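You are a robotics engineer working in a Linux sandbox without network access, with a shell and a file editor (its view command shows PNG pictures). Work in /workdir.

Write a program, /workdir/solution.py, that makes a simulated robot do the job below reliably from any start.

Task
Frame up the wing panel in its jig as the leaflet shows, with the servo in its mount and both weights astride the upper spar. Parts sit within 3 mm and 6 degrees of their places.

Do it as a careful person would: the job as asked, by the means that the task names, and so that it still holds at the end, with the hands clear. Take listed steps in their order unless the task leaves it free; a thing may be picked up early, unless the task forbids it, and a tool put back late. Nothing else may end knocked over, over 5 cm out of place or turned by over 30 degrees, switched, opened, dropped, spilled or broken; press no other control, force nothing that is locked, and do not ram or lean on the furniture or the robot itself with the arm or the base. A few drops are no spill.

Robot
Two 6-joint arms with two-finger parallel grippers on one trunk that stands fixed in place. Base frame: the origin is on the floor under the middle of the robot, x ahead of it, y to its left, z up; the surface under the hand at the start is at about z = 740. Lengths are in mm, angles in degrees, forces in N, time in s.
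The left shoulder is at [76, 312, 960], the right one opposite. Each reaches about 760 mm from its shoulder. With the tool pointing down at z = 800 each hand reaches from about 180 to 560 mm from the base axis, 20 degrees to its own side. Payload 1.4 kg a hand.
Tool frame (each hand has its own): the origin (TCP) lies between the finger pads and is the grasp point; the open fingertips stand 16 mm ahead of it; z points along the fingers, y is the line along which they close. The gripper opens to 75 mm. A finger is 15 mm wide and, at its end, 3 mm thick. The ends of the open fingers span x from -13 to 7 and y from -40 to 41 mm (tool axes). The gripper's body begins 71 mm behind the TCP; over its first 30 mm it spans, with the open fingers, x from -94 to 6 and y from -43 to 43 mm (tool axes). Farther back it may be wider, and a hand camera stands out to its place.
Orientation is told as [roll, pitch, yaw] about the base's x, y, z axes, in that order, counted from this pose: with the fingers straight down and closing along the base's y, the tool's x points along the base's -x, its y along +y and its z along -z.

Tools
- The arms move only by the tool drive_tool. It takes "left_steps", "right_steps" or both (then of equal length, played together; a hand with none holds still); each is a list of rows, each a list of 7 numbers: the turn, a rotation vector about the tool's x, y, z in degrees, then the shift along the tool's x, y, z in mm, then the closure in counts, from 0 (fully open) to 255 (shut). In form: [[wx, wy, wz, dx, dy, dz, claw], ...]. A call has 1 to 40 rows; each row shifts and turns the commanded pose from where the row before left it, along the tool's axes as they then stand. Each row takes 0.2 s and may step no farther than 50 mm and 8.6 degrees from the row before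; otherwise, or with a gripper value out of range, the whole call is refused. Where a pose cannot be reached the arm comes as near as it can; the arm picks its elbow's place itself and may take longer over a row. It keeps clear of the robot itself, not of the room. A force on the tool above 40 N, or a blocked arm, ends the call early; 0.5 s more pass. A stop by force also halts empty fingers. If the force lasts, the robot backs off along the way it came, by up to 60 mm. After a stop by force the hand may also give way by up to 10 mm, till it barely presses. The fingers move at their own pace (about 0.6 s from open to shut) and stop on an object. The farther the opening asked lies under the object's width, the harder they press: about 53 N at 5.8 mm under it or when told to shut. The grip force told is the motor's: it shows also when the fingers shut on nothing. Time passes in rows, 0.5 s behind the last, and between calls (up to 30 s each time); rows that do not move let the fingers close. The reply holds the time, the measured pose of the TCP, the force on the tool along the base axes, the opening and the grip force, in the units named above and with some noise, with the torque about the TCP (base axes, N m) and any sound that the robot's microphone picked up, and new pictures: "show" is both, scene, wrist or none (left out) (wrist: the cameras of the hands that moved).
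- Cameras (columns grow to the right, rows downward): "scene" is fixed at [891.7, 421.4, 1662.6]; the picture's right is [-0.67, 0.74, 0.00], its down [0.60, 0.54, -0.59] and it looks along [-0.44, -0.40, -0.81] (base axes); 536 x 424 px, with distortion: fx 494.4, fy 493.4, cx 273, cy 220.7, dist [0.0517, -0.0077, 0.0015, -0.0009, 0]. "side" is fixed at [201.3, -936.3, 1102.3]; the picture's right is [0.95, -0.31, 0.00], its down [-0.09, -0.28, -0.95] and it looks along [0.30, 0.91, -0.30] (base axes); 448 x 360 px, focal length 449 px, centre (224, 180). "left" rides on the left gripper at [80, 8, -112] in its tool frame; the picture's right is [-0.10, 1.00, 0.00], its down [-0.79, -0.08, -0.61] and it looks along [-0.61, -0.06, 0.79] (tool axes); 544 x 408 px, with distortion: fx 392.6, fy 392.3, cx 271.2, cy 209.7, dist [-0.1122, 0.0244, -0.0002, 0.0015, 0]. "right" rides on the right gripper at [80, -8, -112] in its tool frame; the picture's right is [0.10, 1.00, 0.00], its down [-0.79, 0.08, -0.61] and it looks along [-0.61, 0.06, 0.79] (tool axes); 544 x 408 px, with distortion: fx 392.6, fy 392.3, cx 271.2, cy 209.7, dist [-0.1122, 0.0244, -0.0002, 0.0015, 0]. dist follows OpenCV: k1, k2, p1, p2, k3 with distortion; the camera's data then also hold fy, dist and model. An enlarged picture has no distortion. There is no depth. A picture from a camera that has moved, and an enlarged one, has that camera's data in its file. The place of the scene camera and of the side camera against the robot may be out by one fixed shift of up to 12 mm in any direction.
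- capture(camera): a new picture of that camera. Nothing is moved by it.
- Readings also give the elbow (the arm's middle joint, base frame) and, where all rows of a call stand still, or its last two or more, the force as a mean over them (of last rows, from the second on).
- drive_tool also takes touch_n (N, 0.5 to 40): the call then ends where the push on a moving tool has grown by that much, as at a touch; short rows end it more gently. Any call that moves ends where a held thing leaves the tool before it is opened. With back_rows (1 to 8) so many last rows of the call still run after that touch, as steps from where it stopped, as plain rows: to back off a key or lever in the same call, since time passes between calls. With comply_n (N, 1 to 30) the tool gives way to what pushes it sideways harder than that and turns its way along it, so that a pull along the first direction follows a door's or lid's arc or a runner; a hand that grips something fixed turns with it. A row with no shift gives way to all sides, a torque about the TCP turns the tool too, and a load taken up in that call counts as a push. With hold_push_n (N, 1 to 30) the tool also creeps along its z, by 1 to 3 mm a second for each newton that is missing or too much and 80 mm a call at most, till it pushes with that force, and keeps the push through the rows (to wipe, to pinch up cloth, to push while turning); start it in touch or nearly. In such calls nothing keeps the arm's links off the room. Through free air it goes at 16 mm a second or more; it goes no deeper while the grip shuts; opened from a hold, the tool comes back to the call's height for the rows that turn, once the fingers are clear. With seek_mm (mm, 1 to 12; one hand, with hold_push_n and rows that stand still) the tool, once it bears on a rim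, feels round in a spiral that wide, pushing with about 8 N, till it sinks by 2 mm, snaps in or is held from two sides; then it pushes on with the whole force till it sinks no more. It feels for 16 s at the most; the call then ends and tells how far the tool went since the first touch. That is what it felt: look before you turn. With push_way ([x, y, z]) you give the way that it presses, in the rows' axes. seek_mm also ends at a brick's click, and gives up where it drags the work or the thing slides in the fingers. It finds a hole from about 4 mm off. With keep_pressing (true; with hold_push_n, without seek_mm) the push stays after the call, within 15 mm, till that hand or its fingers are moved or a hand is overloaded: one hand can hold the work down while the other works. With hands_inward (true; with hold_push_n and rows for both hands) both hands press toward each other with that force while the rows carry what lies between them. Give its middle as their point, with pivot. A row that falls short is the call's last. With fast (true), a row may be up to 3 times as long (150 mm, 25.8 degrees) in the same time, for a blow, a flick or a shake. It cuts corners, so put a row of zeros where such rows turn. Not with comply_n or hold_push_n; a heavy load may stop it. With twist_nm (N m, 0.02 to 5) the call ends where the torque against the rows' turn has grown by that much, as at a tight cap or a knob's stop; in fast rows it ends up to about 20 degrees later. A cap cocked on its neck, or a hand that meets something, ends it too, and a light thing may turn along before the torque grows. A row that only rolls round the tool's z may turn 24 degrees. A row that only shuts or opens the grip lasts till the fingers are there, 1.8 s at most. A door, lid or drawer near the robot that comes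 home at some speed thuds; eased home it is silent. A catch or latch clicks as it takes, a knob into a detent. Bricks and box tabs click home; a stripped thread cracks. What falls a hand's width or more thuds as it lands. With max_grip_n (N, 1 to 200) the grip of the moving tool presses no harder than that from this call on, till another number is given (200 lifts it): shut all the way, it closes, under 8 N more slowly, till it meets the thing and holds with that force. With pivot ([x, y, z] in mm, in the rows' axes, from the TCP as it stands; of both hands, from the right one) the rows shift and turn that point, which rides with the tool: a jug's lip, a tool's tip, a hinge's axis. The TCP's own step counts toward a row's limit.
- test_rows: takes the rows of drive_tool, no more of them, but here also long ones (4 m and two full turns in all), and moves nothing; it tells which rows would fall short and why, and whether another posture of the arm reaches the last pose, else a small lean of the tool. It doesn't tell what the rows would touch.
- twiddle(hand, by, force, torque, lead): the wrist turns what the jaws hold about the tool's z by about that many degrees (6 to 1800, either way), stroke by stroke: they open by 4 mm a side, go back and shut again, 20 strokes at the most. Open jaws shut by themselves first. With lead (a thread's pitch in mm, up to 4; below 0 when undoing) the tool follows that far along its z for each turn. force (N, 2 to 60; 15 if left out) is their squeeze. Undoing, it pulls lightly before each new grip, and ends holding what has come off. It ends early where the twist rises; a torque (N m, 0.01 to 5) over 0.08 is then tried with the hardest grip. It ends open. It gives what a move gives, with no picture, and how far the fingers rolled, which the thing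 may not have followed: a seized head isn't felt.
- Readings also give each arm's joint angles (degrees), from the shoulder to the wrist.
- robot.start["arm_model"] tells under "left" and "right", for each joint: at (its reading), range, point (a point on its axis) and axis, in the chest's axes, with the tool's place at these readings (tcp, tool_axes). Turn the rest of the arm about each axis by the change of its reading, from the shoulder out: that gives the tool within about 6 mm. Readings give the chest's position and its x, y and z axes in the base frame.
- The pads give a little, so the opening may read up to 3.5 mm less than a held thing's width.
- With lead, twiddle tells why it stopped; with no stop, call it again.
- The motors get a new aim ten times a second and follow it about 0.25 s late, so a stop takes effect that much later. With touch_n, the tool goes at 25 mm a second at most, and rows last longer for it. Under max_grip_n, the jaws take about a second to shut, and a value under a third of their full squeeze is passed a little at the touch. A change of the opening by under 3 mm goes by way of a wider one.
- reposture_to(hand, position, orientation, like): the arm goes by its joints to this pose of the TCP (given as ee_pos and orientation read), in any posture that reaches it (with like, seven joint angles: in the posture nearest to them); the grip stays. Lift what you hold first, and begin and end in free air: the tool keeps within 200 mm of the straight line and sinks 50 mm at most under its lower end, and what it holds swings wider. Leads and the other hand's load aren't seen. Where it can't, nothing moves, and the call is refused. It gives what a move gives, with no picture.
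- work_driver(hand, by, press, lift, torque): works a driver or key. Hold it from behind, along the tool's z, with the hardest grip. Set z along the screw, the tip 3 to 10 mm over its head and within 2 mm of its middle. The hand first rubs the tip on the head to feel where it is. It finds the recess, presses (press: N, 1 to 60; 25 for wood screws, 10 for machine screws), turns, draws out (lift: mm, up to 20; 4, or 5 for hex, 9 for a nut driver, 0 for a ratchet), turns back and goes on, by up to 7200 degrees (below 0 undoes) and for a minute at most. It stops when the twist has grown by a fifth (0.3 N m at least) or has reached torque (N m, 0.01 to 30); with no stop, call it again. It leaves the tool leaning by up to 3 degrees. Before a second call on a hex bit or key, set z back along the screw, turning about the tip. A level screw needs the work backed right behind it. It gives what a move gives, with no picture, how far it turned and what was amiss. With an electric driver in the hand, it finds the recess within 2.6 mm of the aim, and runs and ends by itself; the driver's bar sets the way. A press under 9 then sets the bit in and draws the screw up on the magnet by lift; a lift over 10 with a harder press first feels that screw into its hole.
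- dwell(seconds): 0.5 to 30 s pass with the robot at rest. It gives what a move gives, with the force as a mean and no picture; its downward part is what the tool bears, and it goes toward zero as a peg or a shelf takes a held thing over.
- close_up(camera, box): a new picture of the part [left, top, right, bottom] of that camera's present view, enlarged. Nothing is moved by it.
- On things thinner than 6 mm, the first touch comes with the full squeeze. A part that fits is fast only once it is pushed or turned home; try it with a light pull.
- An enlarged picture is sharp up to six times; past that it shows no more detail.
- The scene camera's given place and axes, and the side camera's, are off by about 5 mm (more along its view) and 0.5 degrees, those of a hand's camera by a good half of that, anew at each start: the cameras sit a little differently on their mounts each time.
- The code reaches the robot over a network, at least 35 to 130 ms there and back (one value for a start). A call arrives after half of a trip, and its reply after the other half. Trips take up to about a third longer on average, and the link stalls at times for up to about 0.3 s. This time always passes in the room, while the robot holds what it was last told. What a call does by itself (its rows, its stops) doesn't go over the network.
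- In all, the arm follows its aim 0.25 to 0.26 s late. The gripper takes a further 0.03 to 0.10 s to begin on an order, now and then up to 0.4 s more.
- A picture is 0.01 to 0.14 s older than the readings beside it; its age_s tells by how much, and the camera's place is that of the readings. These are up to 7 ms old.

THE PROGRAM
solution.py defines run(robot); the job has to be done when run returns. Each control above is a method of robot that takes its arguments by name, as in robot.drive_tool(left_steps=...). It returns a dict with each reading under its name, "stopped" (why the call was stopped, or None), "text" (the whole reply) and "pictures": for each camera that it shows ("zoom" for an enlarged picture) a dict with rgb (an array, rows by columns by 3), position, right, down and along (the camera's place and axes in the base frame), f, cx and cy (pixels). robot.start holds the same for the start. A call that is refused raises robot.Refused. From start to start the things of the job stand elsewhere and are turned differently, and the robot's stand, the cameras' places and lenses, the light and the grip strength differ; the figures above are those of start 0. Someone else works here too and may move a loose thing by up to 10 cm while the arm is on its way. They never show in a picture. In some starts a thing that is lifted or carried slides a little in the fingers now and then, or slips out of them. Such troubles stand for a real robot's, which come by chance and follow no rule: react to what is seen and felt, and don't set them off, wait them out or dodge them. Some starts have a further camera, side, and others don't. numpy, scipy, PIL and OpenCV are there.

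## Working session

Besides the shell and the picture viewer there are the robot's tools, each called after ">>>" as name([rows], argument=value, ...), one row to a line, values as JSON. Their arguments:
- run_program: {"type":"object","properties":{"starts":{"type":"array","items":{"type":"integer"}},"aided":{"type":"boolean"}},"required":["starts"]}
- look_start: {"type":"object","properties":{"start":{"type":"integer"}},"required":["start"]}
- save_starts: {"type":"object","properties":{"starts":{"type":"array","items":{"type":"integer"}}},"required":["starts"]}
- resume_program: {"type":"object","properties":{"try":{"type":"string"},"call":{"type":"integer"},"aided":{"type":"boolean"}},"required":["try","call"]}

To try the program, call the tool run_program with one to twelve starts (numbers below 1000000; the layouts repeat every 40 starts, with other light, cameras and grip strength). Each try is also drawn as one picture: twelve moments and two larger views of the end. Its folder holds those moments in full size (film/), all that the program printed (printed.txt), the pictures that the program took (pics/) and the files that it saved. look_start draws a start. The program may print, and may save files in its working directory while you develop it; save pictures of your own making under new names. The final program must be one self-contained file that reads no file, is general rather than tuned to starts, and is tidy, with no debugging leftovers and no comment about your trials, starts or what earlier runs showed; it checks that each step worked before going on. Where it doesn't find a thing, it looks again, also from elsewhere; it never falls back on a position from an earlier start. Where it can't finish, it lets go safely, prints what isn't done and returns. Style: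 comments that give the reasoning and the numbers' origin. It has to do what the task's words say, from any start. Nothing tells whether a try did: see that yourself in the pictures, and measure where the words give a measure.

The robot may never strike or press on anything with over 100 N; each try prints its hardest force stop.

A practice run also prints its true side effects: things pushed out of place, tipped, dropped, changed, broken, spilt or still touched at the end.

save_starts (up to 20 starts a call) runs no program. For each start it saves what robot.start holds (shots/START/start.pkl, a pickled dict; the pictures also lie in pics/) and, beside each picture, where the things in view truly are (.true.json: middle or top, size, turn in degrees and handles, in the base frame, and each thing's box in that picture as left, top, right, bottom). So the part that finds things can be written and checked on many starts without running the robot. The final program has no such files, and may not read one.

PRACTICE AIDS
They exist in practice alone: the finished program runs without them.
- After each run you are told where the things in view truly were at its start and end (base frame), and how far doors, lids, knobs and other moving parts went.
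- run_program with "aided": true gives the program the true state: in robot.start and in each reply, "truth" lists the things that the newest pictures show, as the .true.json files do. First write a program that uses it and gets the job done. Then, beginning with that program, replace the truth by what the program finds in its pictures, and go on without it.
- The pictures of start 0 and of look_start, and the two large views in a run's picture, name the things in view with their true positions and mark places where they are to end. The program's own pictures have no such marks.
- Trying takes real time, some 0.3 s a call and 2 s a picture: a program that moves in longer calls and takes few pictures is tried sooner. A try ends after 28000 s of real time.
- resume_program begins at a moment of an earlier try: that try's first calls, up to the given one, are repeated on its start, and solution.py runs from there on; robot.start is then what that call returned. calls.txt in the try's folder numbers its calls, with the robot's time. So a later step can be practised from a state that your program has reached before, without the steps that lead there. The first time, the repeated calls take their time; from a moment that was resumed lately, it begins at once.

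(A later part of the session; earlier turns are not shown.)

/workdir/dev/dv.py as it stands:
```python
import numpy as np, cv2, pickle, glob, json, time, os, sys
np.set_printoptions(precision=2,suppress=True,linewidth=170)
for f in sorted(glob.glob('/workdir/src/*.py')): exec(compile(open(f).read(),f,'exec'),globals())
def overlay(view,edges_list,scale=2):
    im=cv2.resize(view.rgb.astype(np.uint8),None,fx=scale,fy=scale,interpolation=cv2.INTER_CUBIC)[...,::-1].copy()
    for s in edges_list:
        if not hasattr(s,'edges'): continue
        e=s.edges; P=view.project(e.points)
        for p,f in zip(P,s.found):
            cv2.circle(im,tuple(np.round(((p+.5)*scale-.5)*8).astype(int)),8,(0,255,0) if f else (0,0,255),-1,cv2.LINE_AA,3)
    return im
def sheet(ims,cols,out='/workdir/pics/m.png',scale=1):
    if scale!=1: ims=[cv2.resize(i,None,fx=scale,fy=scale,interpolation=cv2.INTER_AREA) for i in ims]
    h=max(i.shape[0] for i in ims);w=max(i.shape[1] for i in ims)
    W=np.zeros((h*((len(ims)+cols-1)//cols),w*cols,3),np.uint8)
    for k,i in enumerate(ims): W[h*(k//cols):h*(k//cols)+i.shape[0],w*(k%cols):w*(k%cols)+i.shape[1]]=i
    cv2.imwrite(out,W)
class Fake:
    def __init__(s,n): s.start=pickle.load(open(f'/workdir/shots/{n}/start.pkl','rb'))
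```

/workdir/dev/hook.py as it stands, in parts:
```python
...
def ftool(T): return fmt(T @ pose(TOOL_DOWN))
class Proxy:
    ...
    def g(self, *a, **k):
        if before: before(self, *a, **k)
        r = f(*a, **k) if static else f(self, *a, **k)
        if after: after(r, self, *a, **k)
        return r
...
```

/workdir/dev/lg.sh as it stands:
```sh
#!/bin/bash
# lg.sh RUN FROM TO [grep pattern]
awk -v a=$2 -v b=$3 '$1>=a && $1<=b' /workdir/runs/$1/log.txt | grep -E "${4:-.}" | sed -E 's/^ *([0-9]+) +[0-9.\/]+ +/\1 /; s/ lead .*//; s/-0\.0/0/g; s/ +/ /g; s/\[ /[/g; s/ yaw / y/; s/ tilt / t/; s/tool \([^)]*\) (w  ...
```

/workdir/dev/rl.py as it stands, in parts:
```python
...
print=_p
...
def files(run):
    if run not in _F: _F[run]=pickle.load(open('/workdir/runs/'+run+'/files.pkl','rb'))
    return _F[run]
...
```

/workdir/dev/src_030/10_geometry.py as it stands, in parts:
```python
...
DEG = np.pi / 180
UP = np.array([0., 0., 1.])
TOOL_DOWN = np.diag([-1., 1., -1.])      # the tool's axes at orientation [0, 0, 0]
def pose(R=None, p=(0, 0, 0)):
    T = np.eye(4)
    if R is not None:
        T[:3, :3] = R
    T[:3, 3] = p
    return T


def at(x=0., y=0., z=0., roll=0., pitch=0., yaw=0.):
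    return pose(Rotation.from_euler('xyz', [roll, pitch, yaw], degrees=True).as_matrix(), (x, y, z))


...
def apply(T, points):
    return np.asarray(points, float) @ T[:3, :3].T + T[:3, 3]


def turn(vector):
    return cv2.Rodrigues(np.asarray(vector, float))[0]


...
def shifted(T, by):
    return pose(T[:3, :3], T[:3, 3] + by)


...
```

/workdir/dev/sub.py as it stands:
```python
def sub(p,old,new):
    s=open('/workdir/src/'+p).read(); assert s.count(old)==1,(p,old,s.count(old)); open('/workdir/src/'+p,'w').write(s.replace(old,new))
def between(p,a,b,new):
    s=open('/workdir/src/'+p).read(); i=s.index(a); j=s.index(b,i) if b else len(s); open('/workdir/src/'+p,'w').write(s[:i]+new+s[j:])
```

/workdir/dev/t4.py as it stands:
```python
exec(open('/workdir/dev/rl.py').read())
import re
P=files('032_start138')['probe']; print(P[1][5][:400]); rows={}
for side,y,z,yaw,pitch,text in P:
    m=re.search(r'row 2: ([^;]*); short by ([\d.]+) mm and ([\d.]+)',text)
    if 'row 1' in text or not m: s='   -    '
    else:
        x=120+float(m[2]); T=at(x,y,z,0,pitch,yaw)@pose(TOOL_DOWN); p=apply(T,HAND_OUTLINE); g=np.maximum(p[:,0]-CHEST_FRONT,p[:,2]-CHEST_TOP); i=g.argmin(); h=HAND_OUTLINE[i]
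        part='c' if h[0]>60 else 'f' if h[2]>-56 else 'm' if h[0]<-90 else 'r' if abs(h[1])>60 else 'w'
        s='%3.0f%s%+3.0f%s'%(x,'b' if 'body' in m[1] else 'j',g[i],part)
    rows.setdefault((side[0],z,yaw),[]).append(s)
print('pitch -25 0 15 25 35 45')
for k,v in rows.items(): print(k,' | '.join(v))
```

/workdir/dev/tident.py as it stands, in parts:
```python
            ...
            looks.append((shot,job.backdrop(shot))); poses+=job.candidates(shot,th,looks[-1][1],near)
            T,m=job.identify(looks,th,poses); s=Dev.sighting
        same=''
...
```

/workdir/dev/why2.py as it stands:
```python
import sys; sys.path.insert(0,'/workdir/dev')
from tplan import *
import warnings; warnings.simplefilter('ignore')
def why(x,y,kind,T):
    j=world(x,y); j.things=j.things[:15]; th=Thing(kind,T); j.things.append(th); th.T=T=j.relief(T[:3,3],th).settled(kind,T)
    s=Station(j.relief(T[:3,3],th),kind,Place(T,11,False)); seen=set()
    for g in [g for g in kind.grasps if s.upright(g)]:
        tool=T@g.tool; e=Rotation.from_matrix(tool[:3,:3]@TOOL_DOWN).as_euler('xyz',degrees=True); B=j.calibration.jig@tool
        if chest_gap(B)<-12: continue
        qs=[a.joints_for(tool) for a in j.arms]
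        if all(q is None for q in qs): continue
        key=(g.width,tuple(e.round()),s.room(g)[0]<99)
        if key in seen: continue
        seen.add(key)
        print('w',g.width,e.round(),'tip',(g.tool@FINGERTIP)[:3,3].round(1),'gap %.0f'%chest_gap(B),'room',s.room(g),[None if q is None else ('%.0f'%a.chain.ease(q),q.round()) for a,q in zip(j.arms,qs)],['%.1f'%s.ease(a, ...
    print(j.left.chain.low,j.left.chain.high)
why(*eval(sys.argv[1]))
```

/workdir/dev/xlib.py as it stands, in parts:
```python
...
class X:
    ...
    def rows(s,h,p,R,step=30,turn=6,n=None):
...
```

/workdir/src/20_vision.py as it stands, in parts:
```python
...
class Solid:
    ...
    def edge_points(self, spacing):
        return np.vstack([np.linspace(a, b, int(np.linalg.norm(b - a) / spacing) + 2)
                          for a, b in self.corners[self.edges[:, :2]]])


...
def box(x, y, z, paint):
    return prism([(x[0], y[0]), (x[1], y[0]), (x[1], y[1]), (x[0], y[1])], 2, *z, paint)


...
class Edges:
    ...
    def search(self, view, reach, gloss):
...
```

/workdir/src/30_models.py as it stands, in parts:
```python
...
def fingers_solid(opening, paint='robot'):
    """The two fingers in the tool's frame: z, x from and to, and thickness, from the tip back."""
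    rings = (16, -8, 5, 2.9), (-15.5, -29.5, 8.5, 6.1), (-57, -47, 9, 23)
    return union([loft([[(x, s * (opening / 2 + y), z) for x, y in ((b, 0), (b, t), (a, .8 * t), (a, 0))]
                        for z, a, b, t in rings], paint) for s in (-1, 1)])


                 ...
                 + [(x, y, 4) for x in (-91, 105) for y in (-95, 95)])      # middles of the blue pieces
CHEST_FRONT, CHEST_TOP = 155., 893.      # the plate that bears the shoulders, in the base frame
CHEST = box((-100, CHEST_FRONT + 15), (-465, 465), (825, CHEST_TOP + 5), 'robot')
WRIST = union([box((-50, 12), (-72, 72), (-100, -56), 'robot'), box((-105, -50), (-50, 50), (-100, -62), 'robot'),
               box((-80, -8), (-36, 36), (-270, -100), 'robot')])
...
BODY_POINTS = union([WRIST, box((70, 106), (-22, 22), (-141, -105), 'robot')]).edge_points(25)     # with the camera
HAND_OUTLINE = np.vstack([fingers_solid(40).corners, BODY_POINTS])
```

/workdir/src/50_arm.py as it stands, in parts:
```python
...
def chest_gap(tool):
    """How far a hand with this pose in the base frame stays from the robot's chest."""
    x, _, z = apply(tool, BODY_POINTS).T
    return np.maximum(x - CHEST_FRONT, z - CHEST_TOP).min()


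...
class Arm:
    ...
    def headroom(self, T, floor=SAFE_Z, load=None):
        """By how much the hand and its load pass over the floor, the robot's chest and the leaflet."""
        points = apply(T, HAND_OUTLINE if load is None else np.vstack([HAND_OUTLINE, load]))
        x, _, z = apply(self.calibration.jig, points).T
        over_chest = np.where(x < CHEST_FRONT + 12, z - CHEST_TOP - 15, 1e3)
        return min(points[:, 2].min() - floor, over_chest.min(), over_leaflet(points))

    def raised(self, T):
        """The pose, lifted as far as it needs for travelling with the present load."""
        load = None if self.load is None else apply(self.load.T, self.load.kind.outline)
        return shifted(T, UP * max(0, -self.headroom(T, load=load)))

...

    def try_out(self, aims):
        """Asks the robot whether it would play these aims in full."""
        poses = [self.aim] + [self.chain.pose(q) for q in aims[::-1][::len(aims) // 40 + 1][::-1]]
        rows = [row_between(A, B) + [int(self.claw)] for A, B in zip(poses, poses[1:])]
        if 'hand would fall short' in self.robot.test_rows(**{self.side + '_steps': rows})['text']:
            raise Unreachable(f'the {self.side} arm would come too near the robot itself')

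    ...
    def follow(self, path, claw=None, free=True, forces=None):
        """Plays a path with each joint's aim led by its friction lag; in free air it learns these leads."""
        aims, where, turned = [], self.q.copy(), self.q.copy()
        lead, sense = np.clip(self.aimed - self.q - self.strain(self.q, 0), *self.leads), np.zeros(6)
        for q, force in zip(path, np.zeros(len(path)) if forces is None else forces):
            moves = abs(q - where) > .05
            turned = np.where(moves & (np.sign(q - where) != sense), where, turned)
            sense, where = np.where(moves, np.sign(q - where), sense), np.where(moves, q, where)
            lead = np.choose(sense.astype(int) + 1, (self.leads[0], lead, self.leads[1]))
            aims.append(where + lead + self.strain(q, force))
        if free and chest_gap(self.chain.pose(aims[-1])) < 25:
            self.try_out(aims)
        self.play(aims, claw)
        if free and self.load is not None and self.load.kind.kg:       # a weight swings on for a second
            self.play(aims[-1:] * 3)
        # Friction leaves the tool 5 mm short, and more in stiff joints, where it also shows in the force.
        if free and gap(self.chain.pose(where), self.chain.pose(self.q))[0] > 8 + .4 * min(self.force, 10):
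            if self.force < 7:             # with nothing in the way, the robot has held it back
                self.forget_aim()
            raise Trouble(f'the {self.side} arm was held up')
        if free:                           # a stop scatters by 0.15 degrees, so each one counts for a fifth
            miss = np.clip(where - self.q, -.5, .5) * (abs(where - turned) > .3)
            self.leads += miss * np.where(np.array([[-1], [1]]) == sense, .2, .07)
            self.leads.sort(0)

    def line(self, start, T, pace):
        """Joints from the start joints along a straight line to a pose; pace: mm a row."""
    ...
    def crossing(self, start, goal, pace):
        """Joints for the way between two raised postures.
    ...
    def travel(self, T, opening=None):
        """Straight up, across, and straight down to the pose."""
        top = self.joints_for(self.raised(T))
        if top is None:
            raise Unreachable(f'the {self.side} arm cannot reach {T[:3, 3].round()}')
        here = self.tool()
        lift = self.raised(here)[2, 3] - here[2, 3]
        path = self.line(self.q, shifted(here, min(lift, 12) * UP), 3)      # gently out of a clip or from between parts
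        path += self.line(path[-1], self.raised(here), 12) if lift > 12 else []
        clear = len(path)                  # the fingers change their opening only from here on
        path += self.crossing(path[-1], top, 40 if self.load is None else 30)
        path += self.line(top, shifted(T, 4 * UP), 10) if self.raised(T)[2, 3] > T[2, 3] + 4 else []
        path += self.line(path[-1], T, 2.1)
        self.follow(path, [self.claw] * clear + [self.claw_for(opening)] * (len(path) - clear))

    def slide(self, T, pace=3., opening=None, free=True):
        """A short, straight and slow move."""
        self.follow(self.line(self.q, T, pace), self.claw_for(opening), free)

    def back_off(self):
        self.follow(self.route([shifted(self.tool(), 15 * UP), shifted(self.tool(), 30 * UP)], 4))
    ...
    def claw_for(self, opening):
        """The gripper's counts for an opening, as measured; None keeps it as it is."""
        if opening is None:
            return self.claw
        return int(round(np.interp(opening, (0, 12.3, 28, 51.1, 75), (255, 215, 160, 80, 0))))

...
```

```bash
cd /workdir; python3 dev/t4.py | tail -50; cat dev/tplan.py
```

```text
right hand would fall short: row 2 (row 2: the arm would meet the robot's body; short by 53.0 mm and 0.0 degrees; no clear posture reaches the last pose from here)
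pitch -25 0 15 25 35 45
('r', 762, 0) 310b -1c | 173b-26c | 162b-11c | 156b-10f | 150b-18f |    -    
('r', 762, 30) 289b-12c | 196b-26c | 183b-11c | 178b -5c |    -     |    -    
('r', 762, -30) 297b -4c | 194b-26c | 182b-11c | 177b -6c | 171b -7f | 165b-14f
('r', 762, 60) 237b-15c | 210b-17c | 203b-13r | 198b-13r |    -     |    -    
('r', 762, -60) 255j +3c | 209b-18c | 202b-14r | 197b-14r | 194b-12r | 190b-12r
('r', 762, 90) 213b-14r | 213b-14r | 213b-14r | 213b-14r | 213b-14r |    -    
('r', 762, -90)    -     |    -     |    -     | 321j+94r | 301j+74r | 297j+70r
('r', 790, 0) 308b -3c | 171b +2c | 170b +6f | 170b +4f | 169b +1f |    -    
('r', 790, 30) 289b-12c | 196b -5r | 184b -4r | 183b +3r |    -     |    -    
('r', 790, -30) 295b -6c | 194b -7r | 184b -4r | 182b +2r | 182b +4f | 182b +3f
('r', 790, 60) 236b-16c | 210b-13r | 203b-13r | 198b-13r |    -     |    -    
('r', 790, -60) 255j +3c | 209b-14r | 202b-14r | 197b-14r | 194b-12r | 192b-10r
('r', 790, 90) 213b-14r | 213b-14r | 213b-14r | 213b-14r | 213b-14r |    -    
('r', 790, -90)    -     |    -     |    -     | 321j+94r | 301j+74r | 298j+71r
('l', 762, 0) 310b -1c | 173b-26c | 164b-11c | 157b -9f | 149b-19f |    -    
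('l', 762, 30) 299b -2c | 193b-26c | 184b-11c | 177b -6c | 172b -6f | 165b-14f
('l', 762, -30) 290b-11c | 195b-26c | 184b-11c | 178b -5c |    -     |    -    
('l', 762, 60) 271j+19c | 209b-18c | 202b-14r | 198b-13r | 194b-12r | 190b-12r
('l', 762, -60) 236b-16c | 211b-16c | 204b-12r | 200b-11r |    -     |    -    
('l', 762, 90)    -     |    -     |    -     |    -     |    -     |    -    
('l', 762, -90) 215b-12r | 215b-12r | 215b-12r | 215b-12r | 215b-12r |    -    
('l', 790, 0) 309b -2c | 173b +2c | 172b +8f | 170b +4f | 169b +1f |    -    
('l', 790, 30) 295b -6c | 193b -8r | 184b -4r | 183b +3r | 184b +6f | 184b +5f
('l', 790, -30) 290b-11c | 195b -6r | 184b -4r | 184b +4r |    -     |    -    
('l', 790, 60) 271j+19c | 209b-14r | 202b-14r | 198b-13r | 194b-12r | 192b-10r
('l', 790, -60) 236b-16c | 211b-12r | 204b-12r | 198b-13r |    -     |    -    
('l', 790, 90)    -     |    -     |    -     |    -     |    -     |    -    
('l', 790, -90) 215b-12r | 215b-12r | 215b-12r | 215b-12r |    -     |    -    
import sys; sys.path.insert(0,'/workdir/dev')
from dv import *
order=[BALSA_RIB,ORANGE_RIB,BROWN_RIB,BALSA_RIB,BALSA_RIB,ORANGE_RIB,BALSA_RIB,BROWN_RIB,BALSA_RIB]
def world(x,y):
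    j=Job(Fake(0)); j.calibration.jig=at(x,y,766); j.calibration.state[:]=0
    j.things=[Thing(k,at(35,yy,-14)) for k,yy in zip(order,RACK_SLOTS)]+[Thing(k,at(-35,yy,-2,yaw=90)) for k,yy in zip((SPRUCE_SPAR,CARBON_SPAR,SPRUCE_SPAR,CARBON_SPAR,LEADING_EDGE,TRAILING_EDGE),LANES)]
    j.things+=[Thing(MOUNT,at(-180,90,-14,yaw=50)),Thing(SERVO,at(-200,-100,-20,pitch=-90,yaw=10)),Thing(WEIGHT,at(-185,265,-14,yaw=30)),Thing(WEIGHT,at(-26,491,-26,yaw=100))]
    return j
def describe(m):
    t=m.grasp.tool@FINGERTIP; R=(m.place.T@m.grasp.tool)[:3,:3]@TOOL_DOWN; e=Rotation.from_matrix(R).as_euler('xyz',degrees=True)
    return '%s(%.0f,%.0f,%.1f)p%.0f y%.0f c%.1f%s'%(m.arm.side[0].upper(),*t[:3,3],e[1],e[2],m.cost,'' if m.final else '>%.0f,%.0f'%(m.place.T[0,3],m.place.T[1,3])+('T' if m.place.tipped is not None else ''))
if __name__=='__main__':
  for x,y in eval(sys.argv[1]):
    j=world(x,y); t0=time.time(); out=[]
    for name,kind,place in STEPS:
        th=min([t for t in j.things if t.kind is kind and not t.placed],key=lambda t:np.linalg.norm(t.T[:3,3]-place.T[:3,3])); o=[]
        for k in range(3):
            m=j.plan(th,ON_TAILS if kind is TRAILING_EDGE else place)
            if m.grasp is None: o.append('FAIL'); break
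            m.final=any(gap(m.place.T,w.T)[0]<.1 for w in (ON_TAILS if kind is TRAILING_EDGE else place).ways(kind)); o.append(describe(m)); th.T=m.place.T if m.place.tipped is None else m.place.tipped
            if m.final: break
        th.T=place.T; th.placed=True; out.append(name.replace(' rib in slot','')[:9]+':'+' '.join(o))
    print((x,y),round(time.time()-t0),'s',' | '.join(out))
```

```bash
cd /workdir; sed -i 's/T,m=job.identify(looks,th,poses); s=Dev.sighting/T,m=job.identify(looks,th,poses); T=T.T; s=Dev.sighting/' dev/tident.py; python3 dev/tident.py 030_start120 030_start123 030_start124 030_start125 030_start126 030_start127 030_start130 030_start133 kinds=weight 2>&1 | grep -v Warn | cut -c1-200
```

```text
20 [406] weight SAME (27.9 491.9 -25.9|-0.2 0.2 77.4) sure 8 0.97 141 3.2s 
20 [409] weight  None unsure 10 1.00 38 3.0s  True 1 10 1.00 97 (-214.7 105.4 -18.8|-5.9 19.2 141.1) 
23 [560] weight SAME (-185.1 321.1 -13.9|-0.2 0.1 60.7) sure 7 0.96 69 2.7s 
23 [563] weight  None unsure 10 1.00 50 2.7s  True 1 10 1.00 126 (-219.1 196.9 -22.3|0.2 11.6 173.0) 
24 [438] weight SAME (-112.0 273.9 -13.9|-0.1 0.1 113.4) sure 10 0.97 68 2.8s 
24 [441] weight SAME (-198.5 340.0 -14.0|-4.2 -2.1 63.5) sure 9 0.93 66 2.5s 
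25 [460] weight SAME (-89.7 320.3 -13.9|-0.2 0.2 151.5) sure 10 0.99 156 3.1s 
25 [463] weight SAME (-182.4 368.3 -13.9|0.2 -0.1 123.8) sure 9 0.99 67 2.7s 
26 [408] weight SAME (19.7 506.2 -26.0|-0.1 -0.0 158.4) sure 10 0.95 60 2.6s 
26 [411] weight SAME (-167.9 217.0 -13.9|-0.1 -0.1 22.7) sure 9 0.97 69 3.0s 
27 [399] weight SAME (-155.3 339.2 -14.0|-0.0 0.0 142.2) sure 10 1.00 64 2.5s 
27 [404] weight SAME (-90.2 444.6 -14.5|7.8 20.1 98.6) sure 10 1.00 107 3.0s 
27 [408] weight  None unsure 10 0.77 40 2.7s  False 3 26 0.65 80 (-91.0 431.6 -5.9|0.0 26.6 93.0) 
27 [412] weight  None unsure 10 1.00 45 2.9s  True 4 36 0.92 97 (-89.4 454.2 12.0|-177.4 25.5 95.5) 
27 [532] weight SAME (-153.6 303.5 4.1|-118.2 89.8 -29.6) unsure 10 0.97 62 2.4s 
27 [535] weight  None unsure 10 1.00 52 2.5s  True 2 18 0.98 153 (-153.5 303.7 4.0|-120.8 89.9 -32.1) 
27 [549] weight SAME (-49.6 241.0 4.0|44.7 89.8 168.5) sure 8 0.97 164 2.8s 
30 [413] weight SAME (-86.3 258.0 -13.9|0.2 -0.2 67.8) sure 9 0.98 166 3.3s 
30 [436] weight  None unsure 5 1.00 42 2.0s  False 1 10 0.94 93 (-216.1 28.8 -12.9|-89.8 0.2 111.5) 
30 [442] weight SAME (-213.4 31.3 -12.9|-90.1 -0.2 112.0) sure 6 1.00 64 2.3s 
30 [590] weight DIFF (-225.5 3.6 0.1|-179.8 -0.2 98.3) sure 10 0.99 79 2.8s  False 1 10 0.92 102 (-225.7 3.7 -25.9|0.2 0.1 98.7) 
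30 [594] weight DIFF (-224.9 3.0 0.1|-180.0 0.1 98.2) sure 7 0.99 77 2.2s  True 2 20 0.93 112 (-224.7 2.9 -25.9|0.0 -0.2 98.7) 
33 [365] weight SAME (-18.0 493.3 -25.9|-0.2 0.2 109.0) sure 8 0.96 149 2.8s 
33 [368] weight SAME (-189.2 35.2 -13.9|-0.2 0.3 142.3) sure 5 1.00 64 2.3s 
```

```bash
cd /workdir; grep -n "fall short" runs/030_start1*/log.txt | cut -c1-260 | head -20; grep -c "  test" runs/030_start1*/log.txt
```

```text
runs/030_start130/log.txt:1003: 558 1284.3/2033   test right hand would fall short: row 23 (row 23: the arm would meet the robot's body; short by 16.0 mm and 0.0 degrees; another posture of the arm reaches the last pose)
runs/030_start130/log.txt:1008: 559 1284.3/2052   test right hand would fall short: row 23 (row 23: the arm would meet the robot's body; short by 16.0 mm and 0.0 degrees; another posture of the arm reaches the last pose)
runs/030_start130/log.txt:1013: 560 1284.3/2071   test right hand would fall short: row 23 (row 23: the arm would meet the robot's body; short by 16.0 mm and 0.0 degrees; another posture of the arm reaches the last pose)
runs/030_start130/log.txt:1018: 561 1284.3/2096   test right hand would fall short: row 23 (row 23: the arm would meet the robot's body; short by 16.0 mm and 0.0 degrees; another posture of the arm reaches the last pose)
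runs/030_start130/log.txt:1023: 562 1284.3/2125   test right hand would fall short: row 23 (row 23: the arm would meet the robot's body; short by 16.0 mm and 0.0 degrees; another posture of the arm reaches the last pose)
runs/030_start130/log.txt:1028: 563 1284.3/2163   test right hand would fall short: row 23 (row 23: the arm would meet the robot's body; short by 16.0 mm and 0.0 degrees; another posture of the arm reaches the last pose)
runs/030_start120/log.txt:9
runs/030_start123/log.txt:1
runs/030_start124/log.txt:1
runs/030_start125/log.txt:0
runs/030_start126/log.txt:1
runs/030_start127/log.txt:0
runs/030_start130/log.txt:61
runs/030_start132/log.txt:0
runs/030_start133/log.txt:1
runs/030_start136/log.txt:0
runs/030_start138/log.txt:5
runs/030_start139/log.txt:0
```

```bash
cd /workdir; bash dev/lg.sh 030_start130 550 566 | head -40; cat > dev/t5.py <<'EOF'
exec(open('/workdir/dev/rl.py').read())
F=files('030_start130'); R={c:(n,k,r) for c,n,k,r in F['replies']}
last=max(c for c in R if c<558 and R[c][0]=='drive_tool' and 'right_steps' in R[c][1]); r=R[last][2]
T=at(*r['right_ee_pos'],*r['right_orientation'])@pose(TOOL_DOWN)
for i,row in enumerate(R[558][1]['right_steps']):
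    T=T@pose(turn(np.array(row[:3])*DEG),row[3:6]); print(i+1,ftool(T),'cam',apply(T,(106,0,-123)),'wrist',apply(T,(-44,0,-165)),'%.0f'%chest_gap(T))
EOF
python3 dev/t5.py
```

```text
550 play l 15 w 25.9 F [-4.7 3.7 1.7] held (-26.0 94.3 17.3|0.0 -0.2 180.0)
550 IS_HOME
551 look l 0.92 265 [0.5 0.3 0.6]
551 load own T 1.00 54 (-25.4 94.6 18.1|0.1 1.1 -179.8) slid [1. -1.2 -0.4 0.3 -0. -0.1] 
552 look r 0.82 198 [-0. 0. 0.]
552 load side T 1.00 39 [39|39] (-25.4 94.6 18.0|0.1 -0.1 -179.8) slid [1.2 -0.3 0.2] 
552 is_home -> T
552 LET_GO
553 play l 3 tool (-26.2 95.0 44.8|1.1 -10.7 -0.1) w 41.9 F [0. 0.1 -0.2] 
553 put -> T
554 play l 8 tool (-26.5 95.9 71.9|1.3 -10.5 -0.1) w 41.9 F [-0.8 0.3 -1.3] 
554 miss 3.1 F 1.6
554 CHECK
555 look r 0.83 217 [-0. -0. -0.]
555 locate r weight T 0.94 76 [71|70] (-25.3 94.8 17.7|-0.9 0.6 -178.3) 
555 STEP 18 weight by the tip pics 250
555 PLAN weight right tip [-0. -2.7 13.7] from (-221.1 28.6 5.0|-0.2 24.8 21.9) to (-150.0 19.7 16.9|0.0 25.0 90.0) cost 7.2 final False open 52 52
555 PICK
556 play l 32 tool (-148.5 400.5 171.8|0.6 -40.4 -43.4) w 74.9 F [0.6 -0.6 -0.1] 
557 look l 0.93 749 [1. 0.1 0.9]
558 test right hand would fall short: row 23 (row 23: the arm would meet the robot's body; short by 16.0 mm and 0.0 degrees; another posture of the arm reaches the last pose)
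558 PRINT the right arm would come too near the robot itself
558 RECOVER
558 PLAN weight right tip [-0. -2.7 13.7] from (-221.1 28.6 5.0|-0.2 24.8 21.9) to (-150.0 19.7 16.9|0.0 25.0 90.0) cost 11.2 final False open 52 52
558 PICK
559 test right hand would fall short: row 23 (row 23: the arm would meet the robot's body; short by 16.0 mm and 0.0 degrees; another posture of the arm reaches the last pose)
559 PRINT the right arm would come too near the robot itself
559 RECOVER
559 PLAN weight right tip [-0. -2.7 13.7] from (-221.1 28.6 5.0|-0.2 24.8 21.9) to (-150.0 19.7 16.9|0.0 25.0 90.0) cost 15.2 final False open 52 52
559 PICK
560 test right hand would fall short: row 23 (row 23: the arm would meet the robot's body; short by 16.0 mm and 0.0 degrees; another posture of the arm reaches the last pose)
560 PRINT the right arm would come too near the robot itself
560 RECOVER
560 PLAN weight right tip [-0. -2.7 13.7] from (-221.1 28.6 5.0|-0.2 24.8 21.9) to (-150.0 19.7 16.9|0.0 25.0 90.0) cost 19.2 final False open 52 52
560 PICK
561 test right hand would fall short: row 23 (row 23: the arm would meet the robot's body; short by 16.0 mm and 0.0 degrees; another posture of the arm reaches the last pose)
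561 PRINT the right arm would come too near the robot itself
561 RECOVER
561 PLAN weight right tip [-0. -2.7 13.7] from (-221.1 28.6 5.0|-0.2 24.8 21.9) to (-150.0 19.7 16.9|0.0 25.0 90.0) cost 23.2 final False open 52 52
561 PICK
1 (264.2 -513.0 936.2|-3.6 -38.2 49.4) cam [ 154.62 -628.75  967.24] wrist [ 212.57 -557.17 1092.87] 59
2 (263.3 -507.7 936.9|-2.5 -37.8 48.8) cam [ 154.44 -623.79  968.99] wrist [ 214.12 -552.77 1094.12] 61
3 (261.5 -497.2 934.4|0.6 -37.3 47.2) cam [ 154.36 -614.54  968.02] wrist [ 218.47 -545.97 1092.32] 61
4 (258.8 -481.9 930.8|4.9 -36.2 44.9) cam [ 154.33 -600.78  967.17] wrist [ 225.11 -535.25 1089.48] 58
5 (255.4 -462.0 926.1|10.0 -34.1 42.3) cam [ 154.6  -582.64  966.91] wrist [ 234.11 -520.01 1085.31] 56
6 (252.1 -439.0 920.3|14.9 -31.0 40.0) cam [ 155.97 -560.94  967.72] wrist [ 245.43 -499.91 1079.69] 55
7 (247.7 -411.6 914.0|19.7 -26.6 38.0) cam [ 157.64 -534.59  970.08] wrist [ 258.12 -474.08 1072.58] 55
8 (242.8 -381.4 907.0|23.6 -21.1 36.6) cam [ 160.21 -504.17  973.98] wrist [ 271.39 -442.45 1063.96] 57
9 (237.7 -349.1 899.8|26.2 -14.8 36.0) cam [ 163.76 -469.79  979.36] wrist [ 284.2  -405.33 1054.21] 61
10 (231.6 -315.2 890.5|28.0 -7.7 35.7) cam [ 168.08 -431.73  984.02] wrist [ 296.28 -363.93 1040.87] 63
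11 (226.1 -281.0 883.2|27.7 -0.9 35.7) cam [ 172.04 -390.22  990.48] wrist [ 304.76 -318.84 1029.92] 62
12 (221.5 -247.0 876.4|26.0 5.4 35.6) cam [ 175.59 -346.28  996.4 ] wrist [ 310.62 -272.24 1019.82] 56
13 (215.9 -214.2 869.6|23.3 11.1 35.1) cam [ 176.57 -301.47 1000.75] wrist [ 312.58 -226.08 1009.79] 50
14 (210.5 -183.6 863.2|19.8 15.7 34.2) cam [ 175.39 -257.74 1003.38] wrist [ 311.63 -182.27 1000.82] 47
15 (204.8 -156.4 858.1|15.7 19.5 32.9) cam [ 172.01 -217.11 1005.03] wrist [ 308.24 -142.51  993.2 ] 38
16 (200.5 -132.2 853.2|11.5 21.8 31.4) cam [ 167.38 -181.01 1004.45] wrist [ 303.72 -107.72  986.96] 29
17 (196.9 -112.1 849.1|7.7 23.2 29.9) cam [ 162.21 -150.95 1002.87] wrist [298.79 -79.01 982.06] 23
18 (194.2 -96.6 846.0|4.6 23.9 28.6) cam [ 157.32 -127.82 1001.03] wrist [294.24 -57.03 978.57] 19
19 (192.3 -86.0 843.8|2.4 24.2 27.7) cam [ 153.6  -112.18  999.36] wrist [290.81 -42.16 976.23] 17
20 (191.3 -80.8 842.8|1.3 24.2 27.2) cam [ 151.58 -104.39  998.45] wrist [288.96 -34.76 975.15] 15
21 (191.0 -80.3 832.6|1.2 24.2 27.2) cam [ 150.96 -103.71  988.25] wrist [288.38 -34.11 965.11] 15
22 (190.7 -80.4 814.4|1.2 24.2 27.2) cam [ 150.74 -103.86  969.99] wrist [288.15 -34.25 946.79] 15
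23 (190.5 -80.6 796.1|1.2 24.2 27.2) cam [ 150.52 -104.01  951.73] wrist [287.92 -34.4  928.48] 14
24 (190.4 -80.7 792.1|1.2 24.2 27.2) cam [ 150.5  -104.04  947.7 ] wrist [287.9  -34.44 924.43] 14
```

```bash
cd /workdir; cat >> dev/t5.py <<'EOF'
for c in range(556,600):
    if R[c][0]=='test_rows':
        side=list(R[c][1])[0][:-6]; rows=R[c][1][side+'_steps']
        last=max(k for k in R if k<c and R[k][0]=='drive_tool' and side+'_steps' in R[k][1]); r=R[last][2]
        T=at(*r[side+'_ee_pos'],*r[side+'_orientation'])@pose(TOOL_DOWN)
        for row in rows: T=T@pose(turn(np.array(row[:3])*DEG),row[3:6])
        print(c,side,rows[-1][6],r[side+'_gripper_width'],ftool(T),R[c][2]['text'][:60])
EOF
python3 dev/t5.py | tail -n +25; cat dev/x3.py
```

```text
558 right 0 74.8 (190.4 -80.7 792.1|1.2 24.2 27.2) right hand would fall short: row 23 (row 23: the arm would m
559 right 0 74.8 (190.4 -80.7 792.1|1.2 24.2 27.2) right hand would fall short: row 23 (row 23: the arm would m
560 right 0 74.8 (190.4 -80.7 792.1|1.2 24.2 27.2) right hand would fall short: row 23 (row 23: the arm would m
561 right 0 74.8 (190.4 -80.7 792.1|1.2 24.2 27.2) right hand would fall short: row 23 (row 23: the arm would m
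562 right 0 74.8 (190.4 -80.7 792.1|1.2 24.2 27.2) right hand would fall short: row 23 (row 23: the arm would m
563 right 0 74.8 (190.4 -80.7 792.1|1.2 24.2 27.2) right hand would fall short: row 23 (row 23: the arm would m
573 right 255 0.1 (192.4 -80.2 793.1|1.9 24.1 27.5) every row is in reach
576 right 77 52.3 (195.4 -80.4 769.3|3.3 22.1 27.2) every row is in reach
591 right 255 0.0 (213.2 -139.7 832.2|2.9 29.1 -45.1) every row is in reach
595 right 255 0.0 (194.0 -105.5 793.4|1.9 23.8 14.5) every row is in reach
598 right 77 52.0 (193.2 -103.1 766.9|3.4 23.7 13.1) every row is in reach

import re
def x_stock(self):
    arm = self.right; out = []
    self.take_turn(arm)
    for arm, y in (self.right, -60), (self.left, 34):
        self.take_turn(arm).travel(inv(self.calibration.jig) @ at(330, y, 900) @ pose(TOOL_DOWN), 48)
        for z in 762, 790:
            for yaw in 0, 30, -30, 60, -60, 90, -90:
                for pitch in -25, 0, 15, 25, 35, 45:
                    A, B = (at(x, y, z, 0, pitch, yaw) @ pose(TOOL_DOWN) for x in (320, 120))
                    rows = [np.r_[to_twist(inv(P) @ Q)[:3] / DEG, (inv(P) @ Q)[:3, 3]].round(1).tolist() + [int(arm.claw)] for P, Q in ((arm.aim, A), (A, B))]
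                    try: text = arm.robot.test_rows(**{arm.side + '_steps': rows})['text']
                    except Exception as e: text = str(e)
                    out.append((arm.side, y, z, yaw, pitch, text))
    Dev.files['probe'] = out
    raise Halt
Job.take_stock = x_stock
```

```bash
cd /workdir; cat > dev/t4.py <<'EOF'
exec(open('/workdir/dev/rl.py').read())
import re
P=files('032_start138')['probe']; rows={}
FR,TOP,BOT=map(float,sys.argv[1:4]); OUT=np.vstack([fingers_solid(48).edge_points(8),BODY_POINTS])
for side,y,z,yaw,pitch,text in P:
    m=re.search(r'row 2: ([^;]*); short by ([\d.]+) mm and ([\d.]+)',text)
    if 'row 1' in text or not m or 'body' not in m[1]: s='   -    '
    else:
        x=120+float(m[2]); T=at(x,y,z,0,pitch,yaw)@pose(TOOL_DOWN); p=apply(T,OUT); g=np.maximum(np.maximum(p[:,0]-FR,p[:,2]-TOP),BOT-p[:,2]); i=g.argmin(); h=OUT[i]
        part='c' if h[0]>60 else 'f' if h[2]>-56 else 'm' if h[0]<-90 else 'r' if abs(h[1])>60 else 'w'
        s='%3.0f%s%+3.0f%s'%(x,'b' if 'body' in m[1] else 'j',g[i],part)
    if side=='right': rows.setdefault((side[0],z,yaw),[]).append(s)
print('pitch -25 0 15 25 35 45')
for k,v in rows.items(): print(k,' | '.join(v))
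EOF
python3 dev/t4.py 155 865 780; python3 dev/t4.py 155 865 700
```

```text
pitch -25 0 15 25 35 45
('r', 762, 0) 310b -1c | 173b +2c | 162b +3f | 156b +0f | 150b +0f |    -    
('r', 762, 30) 289b-12c | 196b -5r | 183b -5r | 178b -2r |    -     |    -    
('r', 762, -30) 297b -4c | 194b -7r | 182b -6r | 177b -3r | 171b -1r | 165b +1r
('r', 762, 60) 237b-15c | 210b-13r | 203b-13r | 198b-13r |    -     |    -    
('r', 762, -60)    -     | 209b-14r | 202b-14r | 197b-14r | 194b-12r | 190b-12r
('r', 762, 90) 213b-14r | 213b-14r | 213b-14r | 213b-14r | 213b-14r |    -    
('r', 762, -90)    -     |    -     |    -     |    -     |    -     |    -    
('r', 790, 0) 308b +5c | 171b +4r | 170b +6f | 170b +4f | 169b +1f |    -    
('r', 790, 30) 289b -5c | 196b -5r | 184b -4r | 183b +3r |    -     |    -    
('r', 790, -30) 295b +1c | 194b -7r | 184b -4r | 182b +2r | 182b +2f | 182b +1f
('r', 790, 60) 236b -8c | 210b-13r | 203b-13r | 198b-13r |    -     |    -    
('r', 790, -60)    -     | 209b-14r | 202b-14r | 197b-14r | 194b-12r | 192b-10r
('r', 790, 90) 213b-14r | 213b-14r | 213b-14r | 213b-14r | 213b-14r |    -    
('r', 790, -90)    -     |    -     |    -     |    -     |    -     |    -    
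pitch -25 0 15 25 35 45
('r', 762, 0) 310b -1c | 173b +2c | 162b -2f | 156b-10f | 150b-18f |    -    
('r', 762, 30) 289b-12c | 196b -5r | 183b -5r | 178b -2r |    -     |    -    
('r', 762, -30) 297b -4c | 194b -7r | 182b -6r | 177b -3r | 171b -9f | 165b-16f
('r', 762, 60) 237b-15c | 210b-13r | 203b-13r | 198b-13r |    -     |    -    
('r', 762, -60)    -     | 209b-14r | 202b-14r | 197b-14r | 194b-12r | 190b-12r
('r', 762, 90) 213b-14r | 213b-14r | 213b-14r | 213b-14r | 213b-14r |    -    
('r', 762, -90)    -     |    -     |    -     |    -     |    -     |    -    
('r', 790, 0) 308b +5c | 171b +4r | 170b +6f | 170b +4f | 169b +1f |    -    
('r', 790, 30) 289b -5c | 196b -5r | 184b -4r | 183b +3r |    -     |    -    
('r', 790, -30) 295b +1c | 194b -7r | 184b -4r | 182b +2r | 182b +2f | 182b +1f
('r', 790, 60) 236b -8c | 210b-13r | 203b-13r | 198b-13r |    -     |    -    
('r', 790, -60)    -     | 209b-14r | 202b-14r | 197b-14r | 194b-12r | 192b-10r
('r', 790, 90) 213b-14r | 213b-14r | 213b-14r | 213b-14r | 213b-14r |    -    
('r', 790, -90)    -     |    -     |    -     |    -     |    -     |    -    
```

```bash
cd /workdir; cat > /tmp/e2.py <<'EOF'
exec(open('/workdir/dev/sub.py').read())
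sub('30_models.py',"""CHEST_FRONT, CHEST_TOP = 155., 893.      # the plate that bears the shoulders, in the base frame
CHEST = box((-100, CHEST_FRONT + 15), (-465, 465), (825, CHEST_TOP + 5), 'robot')
""","""CHEST_FRONT, CHEST_TOP = 157., 867.      # the plate that bears the shoulders (base frame), as test_rows bounds it
CHEST = box((-100, CHEST_FRONT + 8), (-465, 465), (800, CHEST_TOP), 'robot')
""")
sub('30_models.py',"fingers_solid(40).corners","fingers_solid(50).corners")
sub('50_arm.py',"""    x, _, z = apply(tool, BODY_POINTS).T
    return np.maximum(x - CHEST_FRONT, z - CHEST_TOP).min()""","""    x, _, z = apply(tool, HAND_OUTLINE).T
    return np.maximum(x - CHEST_FRONT, z - CHEST_TOP).min()""")
sub('50_arm.py',"z - CHEST_TOP - 15, 1e3)","z - CHEST_TOP - 40, 1e3)")
sub('50_arm.py',"""    def try_out(self, aims):""","""    def by_chest(self, q):
        return chest_gap(self.chain.pose(q)) < 50

    def try_out(self, aims):""")
sub('50_arm.py',"if free and chest_gap(self.chain.pose(aims[-1])) < 25:","if free and self.by_chest(aims[-1]):")
between('50_arm.py',"        clear = len(path) ","    def slide(","""        clear = len(path)                  # the fingers change their opening only from here on
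        path += self.crossing(path[-1], top, 40 if self.load is None else 30)
        across = len(path)
        path += self.line(top, shifted(T, 4 * UP), 10) if self.raised(T)[2, 3] > T[2, 3] + 4 else []
        path += self.line(path[-1], T, 2.1)
        claws = [self.claw] * clear + [self.claw_for(opening)] * (len(path) - clear)
        if self.by_chest(path[-1]) and claws[-1] < self.claw + 250 * 0 + 1e9:
            pass
        self.follow(path, claws)

""")
sub('50_arm.py',"""        if self.by_chest(path[-1]) and claws[-1] < self.claw + 250 * 0 + 1e9:
            pass
        self.follow(path, claws)
""","""        if self.by_chest(path[-1]) and len(path) > across + 1:      # the way down is tried with the fingers set
            self.follow(path[:across], claws[:across])
            path, claws = path[across:], claws[across:]
        self.follow(path, claws)
""")
EOF
python3 /tmp/e2.py; python3 dev/why2.py "417,-60,SERVO,at(-220.9,93.7,-19.9,-149.2,89.8,41.1)" 2>&1 | cut -c1-220 | head -40
```

```text
w 32 [ 0. -0. 10.] tip [ 3.5 -0.  16. ] gap -4 room (1.5, 16) [('49', array([ 58.,  28., 125.,  26.,  90.,  69.])), ('39', array([ 64.,  39., 106.,  35.,  90.,  54.]))] ['inf', 'inf']
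w 32 [ 0. 10. 10.] tip [ 3.4 -0.  16.6] gap 7 room (1.5, 16) [('46', array([ 53.,  33., 121.,  31.,  81.,  63.])), ('35', array([61., 45., 98., 43., 82., 50.]))] ['3.2', '3.2']
w 32 [ 0. 20. 10.] tip [ 3.3 -0.  17.2] gap 11 room (7.0, 16) [('44', array([ 49.,  39., 115.,  37.,  73.,  58.])), ('30', array([58., 52., 89., 53., 75., 46.]))] ['2.2', '2.2']
w 32 [ 0. 30. 10.] tip [ 3.  -0.  17.8] gap 11 room (inf, 0.0) [('40', array([ 45.,  46., 108.,  44.,  66.,  52.])), ('24', array([55., 60., 78., 64., 69., 41.]))] ['2.2', '2.2']
w 32 [ 0. 40. 10.] tip [ 2.7 -0.  18.2] gap 11 room (inf, 0.0) [('35', array([ 43.,  54., 101.,  53.,  59.,  45.])), ('12', array([53., 70., 65., 76., 64., 36.]))] ['2.2', '2.6']
w 32 [ 0. 50. 10.] tip [ 2.2 -0.  18.7] gap 12 room (inf, 0.0) [('25', array([40., 62., 92., 63., 54., 38.])), None] ['2.1', 'inf']
w 32 [ 0.  5. 10.] tip [ 3.5 -0.  16.3] gap 2 room (1.5, 16) [('48', array([ 56.,  30., 123.,  28.,  86.,  66.])), ('37', array([ 63.,  42., 102.,  39.,  86.,  52.]))] ['inf', 'inf']
w 32 [ 0. 15. 10.] tip [ 3.4 -0.  16.9] gap 11 room (1.5, 16) [('45', array([ 51.,  36., 118.,  34.,  77.,  60.])), ('33', array([59., 48., 94., 48., 79., 48.]))] ['2.2', '2.2']
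w 32 [ 0. 25. 10.] tip [ 3.2 -0.  17.5] gap 11 room (7.0, 16) [('42', array([ 47.,  42., 112.,  40.,  69.,  55.])), ('28', array([57., 56., 84., 58., 72., 43.]))] ['2.2', '2.2']
w 32 [ 0. 35. 10.] tip [ 2.9 -0.  18. ] gap 11 room (inf, 0.0) [('38', array([ 44.,  50., 105.,  48.,  62.,  49.])), ('18', array([54., 65., 72., 70., 67., 38.]))] ['2.2', '2.2']
w 32 [ 0. 45. 10.] tip [ 2.5 -0.  18.5] gap 11 room (inf, 0.0) [('31', array([41., 58., 96., 57., 56., 42.])), ('5', array([53., 75., 58., 83., 62., 33.]))] ['2.2', 'inf']
w 32 [  -0.  -30. -170.] tip [-1.   0.  17.8] gap -10 room (0.0, 16) [('2', array([  57.,   32.,  120.,   41.,   63., -116.])), None] ['inf', 'inf']
w 32 [ 0. -0. 10.] tip [ 7.5 -0.  16. ] gap -8 room (inf, 0.0) [('49', array([ 58.,  29., 125.,  25.,  90.,  69.])), ('39', array([ 64.,  39., 107.,  34.,  90.,  54.]))] ['inf', 'inf']
w 32 [ 0. 10. 10.] tip [ 7.4 -0.  16.6] gap 3 room (inf, 0.0) [('46', array([ 53.,  34., 121.,  30.,  81.,  63.])), ('35', array([61., 45., 98., 43., 82., 50.]))] ['5.5', '5.5']
w 32 [ 0. 20. 10.] tip [ 7.3 -0.  17.2] gap 10 room (inf, 0.0) [('44', array([ 49.,  39., 115.,  36.,  73.,  58.])), ('30', array([58., 52., 89., 52., 75., 46.]))] ['2.4', '2.4']
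w 32 [ 0. -5. 10.] tip [-0.5 -0.  15.7] gap -11 room (0.0, 16) [('47', array([ 61.,  26., 127.,  25.,  95.,  71.])), ('41', array([ 66.,  36., 110.,  31.,  94.,  56.]))] ['inf', 'inf']
w 32 [ 0.  5. 10.] tip [ 7.5 -0.  16.3] gap -2 room (inf, 0.0) [('48', array([ 56.,  31., 123.,  28.,  86.,  66.])), ('37', array([ 63.,  42., 103.,  38.,  86.,  52.]))] ['inf', 'inf']
w 32 [ 0. 15. 10.] tip [ 7.4 -0.  16.9] gap 7 room (inf, 0.0) [('45', array([ 51.,  36., 118.,  33.,  77.,  60.])), ('33', array([59., 49., 94., 47., 79., 48.]))] ['3.2', '3.2']
w 32 [ 0. 25. 10.] tip [ 7.2 -0.  17.5] gap 11 room (inf, 0.0) [('42', array([ 47.,  43., 112.,  40.,  69.,  55.])), ('28', array([57., 56., 84., 58., 72., 43.]))] ['2.2', '2.2']
[-148.  -88.    2.  -88.    2. -118.] [173. 118. 175.  88. 178. 118.]
```

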